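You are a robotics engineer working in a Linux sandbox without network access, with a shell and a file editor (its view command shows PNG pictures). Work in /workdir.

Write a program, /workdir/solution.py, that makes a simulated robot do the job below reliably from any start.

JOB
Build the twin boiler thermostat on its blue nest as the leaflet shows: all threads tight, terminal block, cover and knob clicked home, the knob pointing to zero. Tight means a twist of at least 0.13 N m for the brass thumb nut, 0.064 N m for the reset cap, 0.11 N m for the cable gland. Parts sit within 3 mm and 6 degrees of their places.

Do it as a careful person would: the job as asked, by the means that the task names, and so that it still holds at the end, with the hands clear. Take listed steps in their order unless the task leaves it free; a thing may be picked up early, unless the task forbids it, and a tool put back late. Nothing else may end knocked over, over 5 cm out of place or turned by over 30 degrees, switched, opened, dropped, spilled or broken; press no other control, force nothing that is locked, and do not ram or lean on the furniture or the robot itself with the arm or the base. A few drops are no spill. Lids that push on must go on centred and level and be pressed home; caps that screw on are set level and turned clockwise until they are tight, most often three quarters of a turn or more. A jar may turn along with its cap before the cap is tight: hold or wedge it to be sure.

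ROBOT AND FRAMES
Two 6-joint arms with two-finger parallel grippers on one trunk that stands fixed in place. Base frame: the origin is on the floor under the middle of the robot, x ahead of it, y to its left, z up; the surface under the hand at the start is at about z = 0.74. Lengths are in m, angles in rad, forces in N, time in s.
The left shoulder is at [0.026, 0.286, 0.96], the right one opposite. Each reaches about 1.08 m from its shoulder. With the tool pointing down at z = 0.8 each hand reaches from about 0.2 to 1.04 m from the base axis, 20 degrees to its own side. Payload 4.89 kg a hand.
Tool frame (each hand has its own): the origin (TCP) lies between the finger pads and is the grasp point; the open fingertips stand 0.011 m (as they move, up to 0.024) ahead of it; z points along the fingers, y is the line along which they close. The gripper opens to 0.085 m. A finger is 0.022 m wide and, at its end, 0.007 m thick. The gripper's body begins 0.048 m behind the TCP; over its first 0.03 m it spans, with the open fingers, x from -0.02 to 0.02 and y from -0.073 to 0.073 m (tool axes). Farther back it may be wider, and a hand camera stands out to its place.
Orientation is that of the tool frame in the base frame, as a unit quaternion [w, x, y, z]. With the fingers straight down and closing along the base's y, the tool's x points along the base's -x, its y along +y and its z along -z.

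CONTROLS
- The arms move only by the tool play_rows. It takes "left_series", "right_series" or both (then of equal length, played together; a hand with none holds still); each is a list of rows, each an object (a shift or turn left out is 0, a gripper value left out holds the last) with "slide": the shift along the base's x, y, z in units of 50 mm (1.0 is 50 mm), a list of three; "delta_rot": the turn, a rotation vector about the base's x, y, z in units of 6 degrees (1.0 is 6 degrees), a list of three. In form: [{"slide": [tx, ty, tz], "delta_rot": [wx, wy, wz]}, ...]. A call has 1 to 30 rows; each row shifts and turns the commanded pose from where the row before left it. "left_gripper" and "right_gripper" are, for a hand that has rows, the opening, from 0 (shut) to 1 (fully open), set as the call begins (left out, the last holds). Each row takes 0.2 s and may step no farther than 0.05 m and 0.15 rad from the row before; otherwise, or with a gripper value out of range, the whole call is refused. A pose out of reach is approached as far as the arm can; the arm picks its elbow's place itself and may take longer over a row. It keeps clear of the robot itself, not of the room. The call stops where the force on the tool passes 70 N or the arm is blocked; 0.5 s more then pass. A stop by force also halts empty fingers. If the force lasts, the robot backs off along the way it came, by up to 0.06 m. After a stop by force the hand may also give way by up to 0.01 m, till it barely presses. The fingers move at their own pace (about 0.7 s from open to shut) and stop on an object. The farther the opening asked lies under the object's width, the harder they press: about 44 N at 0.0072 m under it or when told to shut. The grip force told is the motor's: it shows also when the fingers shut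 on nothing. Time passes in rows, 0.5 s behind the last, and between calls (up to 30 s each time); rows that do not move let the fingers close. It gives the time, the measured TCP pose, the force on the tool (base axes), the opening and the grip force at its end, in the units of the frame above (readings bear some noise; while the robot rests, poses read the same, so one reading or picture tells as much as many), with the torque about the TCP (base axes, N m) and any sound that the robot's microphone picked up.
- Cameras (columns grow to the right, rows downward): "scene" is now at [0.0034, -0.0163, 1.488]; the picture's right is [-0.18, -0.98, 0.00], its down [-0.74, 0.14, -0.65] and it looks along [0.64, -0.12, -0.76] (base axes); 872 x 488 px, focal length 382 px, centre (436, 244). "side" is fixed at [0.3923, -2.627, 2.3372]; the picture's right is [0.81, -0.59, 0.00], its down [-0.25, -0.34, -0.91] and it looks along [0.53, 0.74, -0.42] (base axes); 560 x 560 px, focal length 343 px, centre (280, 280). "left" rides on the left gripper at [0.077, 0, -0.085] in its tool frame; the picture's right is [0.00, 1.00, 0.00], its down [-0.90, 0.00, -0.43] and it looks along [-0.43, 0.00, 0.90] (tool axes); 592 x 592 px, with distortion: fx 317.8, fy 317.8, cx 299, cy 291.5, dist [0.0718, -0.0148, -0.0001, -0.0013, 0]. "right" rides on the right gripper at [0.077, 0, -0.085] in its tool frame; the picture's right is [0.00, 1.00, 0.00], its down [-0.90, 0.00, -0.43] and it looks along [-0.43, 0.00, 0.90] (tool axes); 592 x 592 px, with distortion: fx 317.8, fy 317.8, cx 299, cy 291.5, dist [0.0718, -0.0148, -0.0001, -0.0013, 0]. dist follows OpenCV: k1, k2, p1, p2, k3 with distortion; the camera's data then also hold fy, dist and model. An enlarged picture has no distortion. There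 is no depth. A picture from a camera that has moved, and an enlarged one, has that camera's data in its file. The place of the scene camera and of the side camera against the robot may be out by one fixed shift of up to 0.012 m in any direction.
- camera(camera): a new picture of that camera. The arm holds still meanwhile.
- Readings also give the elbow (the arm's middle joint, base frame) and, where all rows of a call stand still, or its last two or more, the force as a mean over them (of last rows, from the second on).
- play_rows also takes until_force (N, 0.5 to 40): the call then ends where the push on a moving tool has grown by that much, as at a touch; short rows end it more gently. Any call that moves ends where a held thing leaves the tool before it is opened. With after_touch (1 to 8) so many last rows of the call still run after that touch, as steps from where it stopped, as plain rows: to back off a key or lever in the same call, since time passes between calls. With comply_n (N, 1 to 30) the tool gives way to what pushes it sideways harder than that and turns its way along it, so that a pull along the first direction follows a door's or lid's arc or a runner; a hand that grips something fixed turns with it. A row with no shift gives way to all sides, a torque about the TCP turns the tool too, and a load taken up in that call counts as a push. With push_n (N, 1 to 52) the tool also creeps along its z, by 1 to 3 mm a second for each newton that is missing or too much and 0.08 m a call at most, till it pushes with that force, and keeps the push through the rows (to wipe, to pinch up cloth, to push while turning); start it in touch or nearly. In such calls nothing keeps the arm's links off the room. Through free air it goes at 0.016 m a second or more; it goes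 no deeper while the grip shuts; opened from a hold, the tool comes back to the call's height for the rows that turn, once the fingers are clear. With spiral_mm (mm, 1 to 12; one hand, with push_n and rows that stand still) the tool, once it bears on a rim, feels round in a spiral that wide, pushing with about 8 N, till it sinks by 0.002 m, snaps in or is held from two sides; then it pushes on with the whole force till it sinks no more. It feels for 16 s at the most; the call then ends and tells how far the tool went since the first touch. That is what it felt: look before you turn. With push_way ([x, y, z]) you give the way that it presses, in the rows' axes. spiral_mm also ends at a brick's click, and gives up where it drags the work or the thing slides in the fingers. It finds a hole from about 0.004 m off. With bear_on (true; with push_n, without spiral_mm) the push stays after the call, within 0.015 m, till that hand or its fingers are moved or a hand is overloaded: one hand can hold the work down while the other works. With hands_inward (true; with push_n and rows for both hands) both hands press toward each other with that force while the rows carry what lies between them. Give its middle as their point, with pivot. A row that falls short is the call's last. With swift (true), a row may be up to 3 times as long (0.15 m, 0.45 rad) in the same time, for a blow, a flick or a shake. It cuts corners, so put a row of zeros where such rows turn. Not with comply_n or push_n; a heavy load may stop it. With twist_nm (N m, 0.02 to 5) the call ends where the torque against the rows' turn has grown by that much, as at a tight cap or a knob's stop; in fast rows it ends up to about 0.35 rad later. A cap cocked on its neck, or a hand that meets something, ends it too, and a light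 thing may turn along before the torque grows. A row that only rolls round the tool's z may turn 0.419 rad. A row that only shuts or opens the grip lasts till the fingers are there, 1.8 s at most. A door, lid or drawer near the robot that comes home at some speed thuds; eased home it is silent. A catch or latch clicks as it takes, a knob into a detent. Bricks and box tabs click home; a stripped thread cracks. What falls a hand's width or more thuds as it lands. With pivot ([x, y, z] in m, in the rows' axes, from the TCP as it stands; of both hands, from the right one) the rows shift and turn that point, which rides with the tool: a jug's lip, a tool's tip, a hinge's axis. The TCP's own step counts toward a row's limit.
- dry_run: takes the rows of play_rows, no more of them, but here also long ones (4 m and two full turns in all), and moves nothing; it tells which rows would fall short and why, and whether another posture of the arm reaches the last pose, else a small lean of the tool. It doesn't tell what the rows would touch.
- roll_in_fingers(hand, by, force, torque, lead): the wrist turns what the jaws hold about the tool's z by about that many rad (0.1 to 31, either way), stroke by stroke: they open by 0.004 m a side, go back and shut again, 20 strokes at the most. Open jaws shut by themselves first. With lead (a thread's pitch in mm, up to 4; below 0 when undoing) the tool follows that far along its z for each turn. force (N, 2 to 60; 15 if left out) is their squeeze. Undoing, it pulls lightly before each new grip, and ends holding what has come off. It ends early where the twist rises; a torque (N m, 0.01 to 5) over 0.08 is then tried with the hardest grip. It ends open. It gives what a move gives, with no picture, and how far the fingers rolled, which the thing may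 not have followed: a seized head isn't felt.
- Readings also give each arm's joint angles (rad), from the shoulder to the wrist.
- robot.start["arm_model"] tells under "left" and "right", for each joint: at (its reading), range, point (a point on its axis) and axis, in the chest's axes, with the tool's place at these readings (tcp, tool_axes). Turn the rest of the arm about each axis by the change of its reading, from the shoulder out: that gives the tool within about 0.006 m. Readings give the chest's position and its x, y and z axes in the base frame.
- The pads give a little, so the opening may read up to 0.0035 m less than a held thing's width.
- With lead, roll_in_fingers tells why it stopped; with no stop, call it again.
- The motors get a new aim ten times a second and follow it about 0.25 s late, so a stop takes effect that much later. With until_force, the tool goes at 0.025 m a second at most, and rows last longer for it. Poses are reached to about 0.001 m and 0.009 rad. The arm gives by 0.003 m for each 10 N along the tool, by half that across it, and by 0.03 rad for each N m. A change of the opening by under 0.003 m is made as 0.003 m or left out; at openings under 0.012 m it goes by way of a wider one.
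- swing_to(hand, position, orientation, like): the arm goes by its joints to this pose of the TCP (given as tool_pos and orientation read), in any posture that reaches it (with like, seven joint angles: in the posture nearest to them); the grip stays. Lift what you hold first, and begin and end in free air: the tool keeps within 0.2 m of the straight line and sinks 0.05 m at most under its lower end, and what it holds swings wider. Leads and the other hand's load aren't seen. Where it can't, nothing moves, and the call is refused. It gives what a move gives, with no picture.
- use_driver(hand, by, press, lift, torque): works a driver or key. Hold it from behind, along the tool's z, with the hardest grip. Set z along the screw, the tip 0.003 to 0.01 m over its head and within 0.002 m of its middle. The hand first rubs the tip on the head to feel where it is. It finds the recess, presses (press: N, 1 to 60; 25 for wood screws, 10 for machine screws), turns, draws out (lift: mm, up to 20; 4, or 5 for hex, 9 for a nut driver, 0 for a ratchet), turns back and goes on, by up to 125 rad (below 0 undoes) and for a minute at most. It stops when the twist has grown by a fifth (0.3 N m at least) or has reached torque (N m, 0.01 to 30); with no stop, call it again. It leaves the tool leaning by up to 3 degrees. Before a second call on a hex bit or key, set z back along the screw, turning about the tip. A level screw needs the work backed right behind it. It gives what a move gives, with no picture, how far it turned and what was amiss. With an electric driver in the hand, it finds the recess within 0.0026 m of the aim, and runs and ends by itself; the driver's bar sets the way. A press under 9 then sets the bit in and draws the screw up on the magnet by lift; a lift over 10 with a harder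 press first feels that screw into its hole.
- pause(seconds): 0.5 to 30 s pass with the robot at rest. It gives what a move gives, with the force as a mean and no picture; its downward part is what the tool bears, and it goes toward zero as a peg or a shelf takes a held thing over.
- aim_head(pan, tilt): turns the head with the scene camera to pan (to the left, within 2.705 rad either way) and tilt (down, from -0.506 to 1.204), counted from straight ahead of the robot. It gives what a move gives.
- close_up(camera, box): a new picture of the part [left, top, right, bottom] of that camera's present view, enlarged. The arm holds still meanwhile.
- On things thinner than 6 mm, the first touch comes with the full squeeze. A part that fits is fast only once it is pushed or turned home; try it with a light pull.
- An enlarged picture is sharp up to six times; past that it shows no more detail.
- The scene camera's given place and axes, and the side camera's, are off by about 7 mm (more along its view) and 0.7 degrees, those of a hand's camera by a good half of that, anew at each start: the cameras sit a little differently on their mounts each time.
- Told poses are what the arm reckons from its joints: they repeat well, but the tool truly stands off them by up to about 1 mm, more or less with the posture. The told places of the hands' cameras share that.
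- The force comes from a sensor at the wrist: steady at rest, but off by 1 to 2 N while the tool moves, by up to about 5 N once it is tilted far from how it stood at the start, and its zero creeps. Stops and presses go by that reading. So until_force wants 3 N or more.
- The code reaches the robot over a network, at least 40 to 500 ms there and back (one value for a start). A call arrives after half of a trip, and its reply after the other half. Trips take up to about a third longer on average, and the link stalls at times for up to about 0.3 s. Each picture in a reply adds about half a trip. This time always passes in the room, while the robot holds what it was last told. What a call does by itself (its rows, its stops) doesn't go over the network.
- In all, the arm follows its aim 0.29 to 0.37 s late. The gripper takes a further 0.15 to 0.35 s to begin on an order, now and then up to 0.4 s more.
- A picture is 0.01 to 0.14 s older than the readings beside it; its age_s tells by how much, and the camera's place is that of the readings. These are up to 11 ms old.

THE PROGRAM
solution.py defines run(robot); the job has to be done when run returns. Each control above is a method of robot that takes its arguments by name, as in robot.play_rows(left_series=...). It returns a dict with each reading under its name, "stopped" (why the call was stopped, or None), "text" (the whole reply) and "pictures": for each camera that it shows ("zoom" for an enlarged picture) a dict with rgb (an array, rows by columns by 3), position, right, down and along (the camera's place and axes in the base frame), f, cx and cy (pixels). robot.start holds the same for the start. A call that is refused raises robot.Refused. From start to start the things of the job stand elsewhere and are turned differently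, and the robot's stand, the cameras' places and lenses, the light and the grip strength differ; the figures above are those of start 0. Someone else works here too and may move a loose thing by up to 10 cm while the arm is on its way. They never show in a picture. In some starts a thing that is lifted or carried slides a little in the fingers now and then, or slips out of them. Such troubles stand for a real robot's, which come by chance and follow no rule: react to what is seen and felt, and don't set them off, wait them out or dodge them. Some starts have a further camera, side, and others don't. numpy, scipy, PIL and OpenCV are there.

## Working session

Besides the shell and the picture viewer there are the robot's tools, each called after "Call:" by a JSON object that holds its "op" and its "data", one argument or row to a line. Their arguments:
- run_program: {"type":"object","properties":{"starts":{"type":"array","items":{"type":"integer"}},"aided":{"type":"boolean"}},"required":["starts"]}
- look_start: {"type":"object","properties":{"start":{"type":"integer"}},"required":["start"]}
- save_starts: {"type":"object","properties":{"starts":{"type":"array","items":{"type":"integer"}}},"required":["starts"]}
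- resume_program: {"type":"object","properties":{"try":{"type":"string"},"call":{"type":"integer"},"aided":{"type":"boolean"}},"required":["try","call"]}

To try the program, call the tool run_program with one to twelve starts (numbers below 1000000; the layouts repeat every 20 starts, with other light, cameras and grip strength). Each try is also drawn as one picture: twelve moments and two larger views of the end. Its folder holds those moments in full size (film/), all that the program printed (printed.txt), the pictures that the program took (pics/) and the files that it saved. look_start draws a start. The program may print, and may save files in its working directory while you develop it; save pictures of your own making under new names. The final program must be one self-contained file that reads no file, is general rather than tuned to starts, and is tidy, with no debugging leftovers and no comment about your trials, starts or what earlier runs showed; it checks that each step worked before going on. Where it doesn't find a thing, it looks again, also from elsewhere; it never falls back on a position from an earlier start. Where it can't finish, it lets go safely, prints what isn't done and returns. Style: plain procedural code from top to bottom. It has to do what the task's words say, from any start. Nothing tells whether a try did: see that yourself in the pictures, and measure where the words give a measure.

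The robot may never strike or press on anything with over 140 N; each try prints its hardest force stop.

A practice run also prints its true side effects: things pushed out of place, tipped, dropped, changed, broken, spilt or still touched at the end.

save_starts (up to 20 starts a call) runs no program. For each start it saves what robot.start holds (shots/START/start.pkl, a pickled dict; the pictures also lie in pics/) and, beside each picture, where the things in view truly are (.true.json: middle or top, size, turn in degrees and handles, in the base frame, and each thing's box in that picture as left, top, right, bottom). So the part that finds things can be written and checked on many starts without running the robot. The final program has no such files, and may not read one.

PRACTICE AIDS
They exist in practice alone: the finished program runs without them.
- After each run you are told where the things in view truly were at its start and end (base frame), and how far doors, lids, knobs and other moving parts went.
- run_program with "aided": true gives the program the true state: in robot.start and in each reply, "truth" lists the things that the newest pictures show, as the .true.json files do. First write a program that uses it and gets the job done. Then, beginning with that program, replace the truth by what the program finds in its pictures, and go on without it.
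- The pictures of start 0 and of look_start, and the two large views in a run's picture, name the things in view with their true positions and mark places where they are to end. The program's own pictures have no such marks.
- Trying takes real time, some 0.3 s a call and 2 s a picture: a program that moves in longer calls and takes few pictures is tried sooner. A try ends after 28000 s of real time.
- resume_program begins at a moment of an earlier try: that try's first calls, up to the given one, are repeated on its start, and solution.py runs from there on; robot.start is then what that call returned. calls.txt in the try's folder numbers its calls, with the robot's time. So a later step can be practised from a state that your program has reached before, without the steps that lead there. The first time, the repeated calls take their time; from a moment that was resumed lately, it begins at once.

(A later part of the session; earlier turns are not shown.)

View /workdir/view/s.jpg

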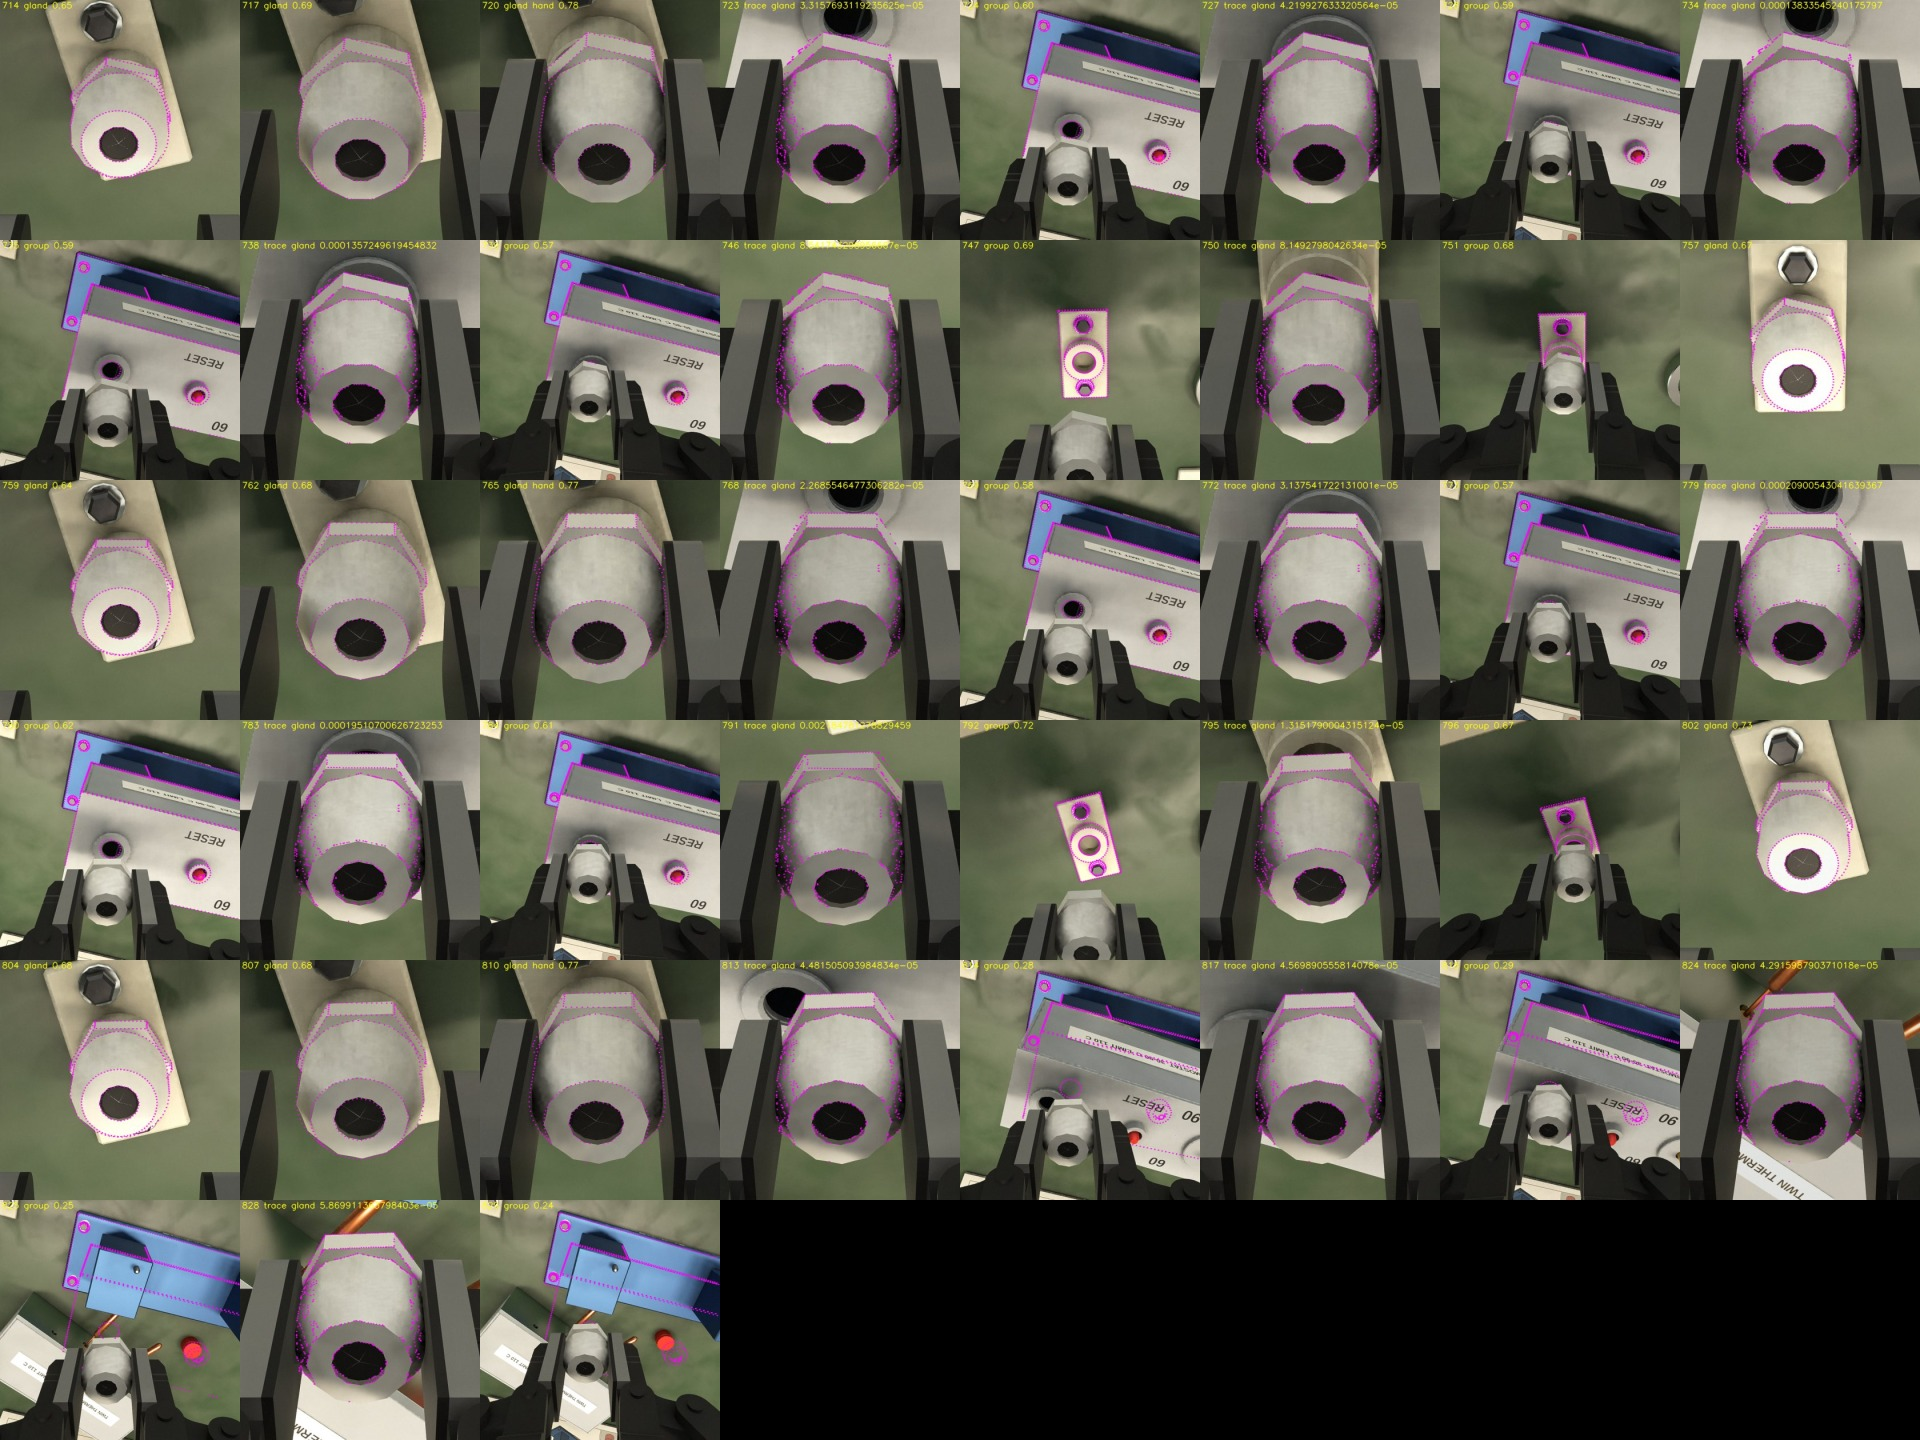

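```bash
cd /workdir; for s in 50 54 55; do echo "=== $s"; grep -v 'search' runs/014_start$s/printed.txt | cut -c1-150 | grep -v -e 'insert .* True' | head -42; done; grep -h -o "heard.*" runs/014_start*/log.txt | sort | uniq -c
```

```text
=== 50
calibrate left 13 0.60 [3.85 0.77 5.23] [ 0.   -0.24  0.03]
calibrate right 15 0.61 [ 0.75 -5.17 -3.35] [-0.04  0.03  0.36]
[53 t91 r223] surveyed True missing [] rss 251 nest [ 0.67 -0.05  0.74] -90.0
  [53 t91 r233] bridge [-87.  96.  23.] up[-0.06 -0.01  1.  ] right w31 z3.0 10>7 way1.0 to [460. -80.  18.] up[0. 0. 1.] 9s
  [72 t147 r291] chassis [-283.  -49.   35.] up[0.   0.06 1.  ] left w42 z6.5 4>0 way1.0 to SEAT 0s
      in hand chassis slide None scores [0.17 0.31] d[0. 0. 0.] r[ 0. -0. -0.] n566 gap42.2
    [84 t169 r315] PUT FAILED chassis held
    [84 t169 r315] SET ASIDE chassis gap42.2
      in hand chassis slide None scores [0.2  0.31] d[0. 0. 0.] r[ 0. -0. -0.] n566 gap42.2
    [87 t174 r322] PUT FAILED chassis held
    [91 t184 r330] LOOK FOR chassis [-100.  173.   63.] tumbled
    [97 t198 r345] -> [-99. 170.  33.] up[-0. -0.  1.]
  [97 t198 r347] NO PLAN chassis [-99. 170.  33.] up[-0. -0.  1.] 2s
  [97 t198 r348] pin [-189.   53.   10.] up[-0.  0.  1.] left w12 z14.6 15>15 way1.0 to pin cups 1s
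  [118 t233 r378] NO PLAN chassis [-99. 170.  33.] up[-0. -0.  1.] 2s
  [118 t233 r383] sensor [-231.  162.   11.] up[ 0.96 -0.21  0.21] left w36 z69.5 19>14 way1.0 to [-100. -130.   12.] up[0.97 0.   0.23] 4s
  [137 t267 r414] NO PLAN chassis [-99. 170.  33.] up[-0. -0.  1.] 2s
  [137 t267 r414] spring [ -1. 163.   7.] up[-0. -0.  1.] right w10 z3.3 0>0 way1.0 to spring pegs 1s
  [159 t302 r459] NO PLAN chassis [-99. 170.  33.] up[-0. -0.  1.] 4s
    [159 t302 r459] LOOK FOR chassis [-99. 170.  33.] tumbled
    [167 t325 r488] -> [-99. 170.  33.] up[-0. -0.  1.]
  [167 t325 r488] chassis [-99. 170.  33.] up[-0. -0.  1.] left w42 z6.5 0>0 way1.0 to SEAT 0s
  [188 t358 r537] sensor [-100. -131.   11.] up[ 0.87 -0.45  0.21] left w36 z70.9 48>30 way1.0 to rack 4s
  [209 t395 r569] sensor [-270.   81.   43.] up[ 0. -0.  1.] left w36 z68.1 0>0 way1.0 to SEAT 1s
  [230 t425 r599] sensor [-413.  262.   11.] up[0.98 0.01 0.22] left w36 z70.9 47>30 way1.0 to rack 4s
      in hand sensor slide 0.78 scores [0.33 0.41] d[0.3  0.29 0.17] r[-0.12  0.6   0.25] n558 gap34.9
      insert sensor False h[65.48, 62.78] off[ 0.5  -0.24] calls2
      in hand sensor slide 14.99 scores [0.56 0.4 ] d[-7.05  0.13  3.04] r[ -0.1  -11.07   0.25] n557 gap34.9
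  [263 t494 r658] sensor [-269.   80.   43.] up[0. 0. 1.] left w36 z68.1 0>0 way1.0 to SEAT 1s
  [285 t530 r704] deck [-475.   58.   15.] up[ 0. -0.  1.] left w48 z3.5 0>0 way1.0 to SEAT 1s
    [295 t553 r728] PUT FAILED deck held
    [295 t553 r728] SET ASIDE deck gap0.0
    [298 t558 r732] LOOK FOR deck [-92.  51. 165.] tumbled
    [306 t574 r751] -> [-124.   75.   15.] up[-0.  0.  1.]
  [306 t574 r758] deck [-124.   75.   15.] up[-0.  0.  1.] left w44 z3.5 0>0 way1.0 to [-450.   90.   16.] up[0. 0. 1.] 7s
  [326 t615 r789] deck [-450.   91.   16.] up[-0. -0.  1.] left w48 z2.0 0>0 way1.0 to SEAT 0s
    [336 t631 r803] PUT FAILED deck held
    [336 t631 r803] SET ASIDE deck gap14.1
    [339 t636 r806] LOOK FOR deck [-259.   71.  111.] tumbled
    [347 t653 r822] -> [-342.   78.   17.] up[0.06 0.   1.  ]
  [347 t653 r822] deck [-342.   78.   17.] up[0.06 0.   1.  ] left w48 z2.0 4>0 way1.0 to SEAT 0s
  [368 t683 r863] deck [ 170. -168.   15.] up[0.01 0.   1.  ] right w48 z3.5 0>0 way1.0 to SEAT 1s
=== 54
calibrate left 13 0.56 [-2.95  0.57  8.87] [-0.55  0.37  0.24]
calibrate right 15 0.59 [ 2.62 -2.18 -0.35] [-0.19  0.42 -0.43]
[53 t96 r221] surveyed True missing [] rss 251 nest [ 0.72 -0.05  0.74] -90.0
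  [53 t96 r221] chassis [-189.  -96.   41.] up[0.02 0.21 0.98] right w42 z6.5 12>0 way1.0 to SEAT 0s
  [74 t156 r288] sensor [ 31. 173.  12.] up[ 0.98 -0.02  0.22] left w36 z73.7 18>60 way1.0 to rack 5s
  [104 t216 r339] sensor [-271.   80.   44.] up[ 0.02 -0.01  1.  ] left w36 z68.1 1>0 way1.0 to SEAT 1s
  [125 t250 r376] sensor [-214.  147.   12.] up[ 0.98 -0.01  0.2 ] left w36 z67.4 3>2 way1.0 to [-390.   70.   12.] up[0.97 0.   0.23] 7s
      stayed sensor False  []
    [152 t296 r418] PUT FAILED sensor lost
    [152 t296 r418] LOOK FOR sensor [-390.   70.   12.] tumbled
    [217 t430 r569] -> [-386.   56.   11.] up[0.97 0.05 0.23]
  [217 t430 r573] sensor [-386.   56.   11.] up[0.97 0.05 0.23] left w36 z67.7 62>15 way1.0 to rack 4s
  [239 t483 r611] sensor [-269.   80.   43.] up[-0. -0.  1.] left w36 z68.1 0>0 way1.0 to SEAT 1s
  [260 t513 r639] deck [-315.  221.   15.] up[ 0. -0.  1.] left w48 z2.0 0>0 way1.0 to SEAT 1s
  [281 t544 r681] deck [-449.  148.   15.] up[-0. -0.  1.] left w48 z2.0 0>0 way1.0 to SEAT 0s
  [302 t576 r723] pin [-85. 115.  10.] up[0. 0. 1.] left w12 z15.3 0>0 way1.0 to SEAT 1s
  [323 t606 r756] pin [-203.   45.   10.] up[-0.  0.  1.] left w12 z13.6 7>7 way1.0 to pin cups 3s
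  [344 t635 r783] pin [-385.  -74.   22.] up[-0.  0.  1.] left w12 z16.3 0>0 way1.0 to SEAT 1s
  [365 t662 r812] blade [-152.   10.    4.] up[-0.01  0.07  1.  ] left w17 z3.7 4>0 way1.0 to SEAT 1s
  [386 t688 r849] NO PLAN blade [-262.   42.    4.] up[-0.  0.  1.] 0s
    [386 t688 r849] LOOK FOR blade [-262.   42.    4.] 
    [394 t707 r873] -> [-262.   43.    5.] up[-0.01  0.04  1.  ]
  [394 t707 r873] NO PLAN blade [-262.   43.    5.] up[-0.01  0.04  1.  ] 0s
    [394 t707 r873] LOOK FOR blade [-262.   43.    5.] 
    [400 t727 r896] -> [-262.   42.    4.] up[-0.01  0.    1.  ]
  [400 t727 r896] NO PLAN blade [-262.   42.    4.] up[-0.01  0.    1.  ] 0s
    [400 t727 r896] LOOK FOR blade [-262.   42.    4.] 
    [409 t752 r927] -> [-262.   42.    5.] up[ 0.01 -0.01  1.  ]
  [409 t752 r927] NO PLAN blade [-262.   42.    5.] up[ 0.01 -0.01  1.  ] 0s
Not done: blade, spring, spring, terminal, bridge, nut, nut, cover, gland, cap, bezel, knob
[410 t760 r934] end rss 338
=== 55
calibrate left 13 0.53 [ 3.14  1.04 -2.92] [-0.47  0.05  0.09]
calibrate right 15 0.57 [0.33 2.17 9.8 ] [ 0.12 -0.08 -0.14]
[53 t93 r228] surveyed True missing [] rss 251 nest [0.77 0.1  0.74] -90.0
  [53 t93 r229] chassis [-229. -168.   40.] up[-0.03  0.14  0.99] left w42 z6.5 8>0 way1.0 to SEAT 1s
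  [75 t152 r295] sensor [-38. -80.  11.] up[0.97 0.09 0.22] left w36 z70.9 47>30 way1.0 to rack 3s
  [96 t184 r327] sensor [-270.   80.   43.] up[-0.  0.  1.] left w36 z68.1 0>0 way1.0 to SEAT 1s
  [117 t212 r357] sensor [ 29. 102.  11.] up[0.96 0.19 0.21] left w36 z72.7 35>45 way1.0 to rack 3s
  [138 t243 r387] sensor [-269.   80.   43.] up[ 0.01 -0.    1.  ] left w36 z68.1 1>0 way1.0 to SEAT 1s
  [159 t273 r418] deck [ -81. -175.   15.] up[0. 0. 1.] left w48 z3.5 0>0 way1.0 to SEAT 1s
  [180 t299 r457] deck [-232.  -24.   15.] up[0.   0.01 1.  ] left w48 z3.5 1>0 way1.0 to SEAT 0s
  [201 t326 r503] pin [-308.  -57.   10.] up[-0.01  0.02  1.  ] left w12 z15.3 1>0 way1.0 to SEAT 0s
  [222 t351 r541] pin [-318.   39.   10.] up[-0.01 -0.01  1.  ] left w12 z15.3 1>0 way1.0 to SEAT 0s
  [243 t376 r568] blade [-291.  164.    3.] up[ 0.02 -0.    1.  ] left w17 z4.7 1>0 way1.0 to SEAT 1s
  [264 t400 r593] blade [-109.  126.    4.] up[ 0.   -0.02  1.  ] left w17 z1.7 1>0 way1.0 to SEAT 0s
  [285 t426 r620] spring [ 59. 189.   7.] up[-0.02  0.    1.  ] left w10 z5.0 14>15 way1.0 to spring pegs 3s
  [306 t451 r645] spring [241. -30.   9.] up[ 0.01 -0.    1.  ] left w10 z8.8 1>0 way1.0 to SEAT 1s
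  [327 t475 r680] spring [ 20. 189.   7.] up[-0.01  0.01  1.  ] left w10 z10.8 14>15 way1.0 to SEAT 0s
    [334 t483 r688] TAKE FAILED spring lost
    [334 t483 r688] LOOK FOR spring [ 20. 189.   7.] 
    [342 t506 r708] -> [ 36. 122.   7.] up[ 0.   -0.02  1.  ]
  [342 t506 r708] spring [ 36. 122.   7.] up[ 0.   -0.02  1.  ] left w10 z8.8 1>0 way1.0 to SEAT 0s
  [364 t540 r748] terminal [337. -51.   8.] up[-0.01  0.    1.  ] right w40 z6.6 1>0 way1.0 to SEAT 1s
  [387 t572 r790] bridge [186.  -3.  21.] up[0.03 0.06 1.  ] left w31 z1.8 4>0 way1.0 to SEAT 2s
  [409 t607 r828] nut [ 407. -174.    5.] up[-0.02  0.03  1.  ] left w20 z3.7 5>7 way1.0 to [-230.  -30.    5.] up[0. 0. 1.] 2s
  [428 t635 r860] nut [-230.  -30.    5.] up[-0.  0.  1.] left w20 z3.7 0>0 way1.0 to SEAT 0s
      tighten nut 0.250 calls11
      screw nut True turned 6.01
  [489 t746 r1148] nut [  91. -104.    5.] up[-0.05 -0.01  1.  ] left w20 z3.7 3>0 way1.0 to SEAT 0s
      tighten nut 0.201 calls4
      screw nut True turned 6.00
  [543 t852 r1379] cover [320. 134.  28.] up[ 0.  1. -0.] right w71 z35.6 45>45 way1.0 to [ 450. -100.   88.] up[-1.  0.  0.] 9s
  [563 t892 r1418] cover [449. -99.  88.] up[-1. -0. -0.] left w58 z63.1 45>45 way1.0 to [-230.  -30.   38.] up[0. 0. 1.] 6s
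  [583 t929 r1463] cover [-230.  -31.   39.] up[0. 0. 1.] left w58 z51.0 0>0 way1.0 to SEAT 0s
  [605 t962 r1519] gland [456.  36.  11.] up[ 1.   -0.01 -0.02] right w23 z11.1 46>45 way1.0 to gland ring 2s
  [627 t992 r1544] gland [ 325. -124.   19.] up[ 0.01 -0.    1.  ] right w23 z11.3 0>0 way1.0 to SEAT 0s
      insert gland False h[6.04, 6.14] off[0.07 1.68] calls2
      insert gland False h[6.42, 6.32] off[-0.28  0.78] calls2
    [658 t1036 r1641] PUT FAILED gland held
    [658 t1036 r1641] SET ASIDE gland gap23.1
      in hand gland slide 1.55 scores [0.64 0.52] d[-1.11  0.06  0.67] r[ 0.08  1.12 -0.18] n510 gap23.1
  [672 t1056 r1667] gland [ 324. -124.   19.] up[ 0. -0.  1.] right w23 z11.3 0>0 way1.0 to SEAT 0s
      insert gland False h[6.73, 7.03] off[-2.18 -0.05] calls2
      1 heard': 'snap', 'stopped in row 21 (right hand)': 'the force on the tool changed by as much as was asked; the commanded pose now lies on the '}
      9 heard': 'snap'}
      1 heard': 'thud', 'stopped in row 25 (left hand)': 'the held thing left the tool; the commanded pose is now the measured one'}
      9 heard: snap
```

```bash
cd /workdir; grep -h "insert .* True" runs/014_start*/printed.txt | awk '{k=$2; h=$4; gsub(/h\[|\]|,/,"",h); a[k]=a[k]" "h} END{for(k in a) print k,a[k]}'; grep -h "left the tool" runs/014_start*/log.txt | cut -c1-100; grep -H "in hand .* slide" runs/014_start*/printed.txt | cut -c11-150
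```

```text
gland  -2.18 -0.51 -6.66 5.75 -6.66 -2.47 5.73 -3.21 -1.53 -2.14 -2.08 6.26
cap  3.15 2.72
nut  6.23 6.02 6.13 5.81 5.99 6.28 6.11 5.87
terminal  1.27 1.14 1.81 1.18
bezel  -0.24 0.04
blade  0.26 0.22 0.38 0.09 -0.59 0.17 0.83 0.31 0.67
pin  -0.14 0.44 -1.18 0.41 -0.24 -0.11 -0.17 -1.91 0.2 0.13
deck  0.34 0.42 1.0 0.83 0.92 0.19 0.53 0.19 0.75 0.16
sensor  57.57 0.15 0.02 -1.09 -0.51 0.18 65.17 -0.08 -0.28 -0.24 0.26 0.12 -0.09 0.33
knob  2.19 2.44
bridge  0.37 0.44 0.17 0.68
spring  0.3 1.11 -0.56 0.06 0.13 0.64 -0.82 0.46
cover  1.65 -0.04 1.32 0.87
chassis  0.66 0.65 0.59 -0.05 0.24 0.27 -0.22
    #124 241.3 play_rows {'right_series': 7} -> [-200.56   80.69  167.22] F[ 0.1 -0.9  0.2] Tz-0.010
    #295 553.3 play_rows {'left_series': 28} -> [-90.86  51.48 174.94] F[ 0.1 -0.2  0.4] Tz0.000 gap
    #336 631.0 play_rows {'left_series': 12} -> [-258.84   71.53  119.01] F[ 0.6 -0.7  0.4] Tz0.000 
    #572 979.5 play_rows {'right_series': 13} -> [206.15  -9.76 142.03] F[ 0.5 -0.5 -0.9] Tz-0.010 g
    #684 1443.2 play_rows {'right_series': 9} -> [336.42 126.08  63.31] F[ 0.6 -0.1 -1.5] Tz-0.060 g
tart40/printed.txt:      in hand sensor slide 13.49 scores [0.47 0.42] d[-5.35  0.08 11.88] r[ 0.02 -0.87 -0.01] n578 gap34.7
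tart40/printed.txt:      in hand sensor slide 18.91 scores [0.4  0.34] d[-3.66  0.08 15.45] r[ 0.04  5.12 -0.22] n534 gap34.7
tart40/printed.txt:      in hand sensor slide 9.49 scores [0.44 0.35] d[-7.78  0.62 -0.57] r[-0.07  3.92  0.36] n514 gap34.7
tart40/printed.txt:      in hand sensor slide 1.59 scores [0.39 0.63] d[-0.72  0.05 -0.  ] r[-0.07 -1.33  0.01] n597 gap34.7
tart41/printed.txt:      in hand chassis slide None scores [0.19 0.32] d[0. 0. 0.] r[-0.  0. -0.] n531 gap42.6
tart41/printed.txt:      in hand chassis slide None scores [0.23 0.32] d[0. 0. 0.] r[-0.  0. -0.] n531 gap42.6
tart41/printed.txt:      in hand chassis slide 0.77 scores [0.18 0.47] d[0.1  0.06 0.07] r[-0.06 -0.38  0.02] n562 gap42.6
tart43/printed.txt:      in hand cover slide 0.9 scores [0.26 0.34] d[-0.13 -0.2  -0.26] r[-0.05  0.29 -0.2 ] n596 gap58.0
tart43/printed.txt:      in hand gland slide 2.18 scores [0.56 0.45] d[ 0.74  0.29 -0.97] r[ 0.09  4.63 -0.08] n550 gap23.2
tart43/printed.txt:      in hand gland slide 6.61 scores [0.56 0.26] d[ 0.85  0.47 -6.49] r[ 0.02 -1.14  0.12] n594 gap23.2
tart43/printed.txt:      in hand gland slide 4.06 scores [0.52 0.25] d[ 0.74  0.06 -3.79] r[-0.02  2.65  0.08] n586 gap22.8
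tart50/printed.txt:      in hand chassis slide None scores [0.17 0.31] d[0. 0. 0.] r[ 0. -0. -0.] n566 gap42.2
tart50/printed.txt:      in hand chassis slide None scores [0.2  0.31] d[0. 0. 0.] r[ 0. -0. -0.] n566 gap42.2
tart50/printed.txt:      in hand sensor slide 0.78 scores [0.33 0.41] d[0.3  0.29 0.17] r[-0.12  0.6   0.25] n558 gap34.9
tart50/printed.txt:      in hand sensor slide 14.99 scores [0.56 0.4 ] d[-7.05  0.13  3.04] r[ -0.1  -11.07   0.25] n557 gap34.9
tart50/printed.txt:      in hand deck slide 2.79 scores [0.68 0.24] d[-0.28 -0.    2.75] r[ 0.01  0.08 -0.06] n574 gap48.0
tart52/printed.txt:      in hand gland slide 17.02 scores [0.5  0.26] d[ 5.73 -0.09  3.55] r[-0.01 50.24 -0.01] n584 gap22.4
tart52/printed.txt:      in hand gland slide None scores [0.19 0.21] d[0. 0. 0.] r[-0. -0. -0.] n566 gap22.4
tart52/printed.txt:      in hand gland slide None scores [0.2  0.19] d[0. 0. 0.] r[-0.  0. -0.] n552 gap22.8
tart52/printed.txt:      in hand gland slide None scores [0.24 0.24] d[0. 0. 0.] r[-0. -0.  0.] n582 gap22.8
tart52/printed.txt:      in hand gland slide None scores [0.21 0.2 ] d[0. 0. 0.] r[-0. -0.  0.] n582 gap22.8
tart55/printed.txt:      in hand gland slide 1.55 scores [0.64 0.52] d[-1.11  0.06  0.67] r[ 0.08  1.12 -0.18] n510 gap23.1
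```

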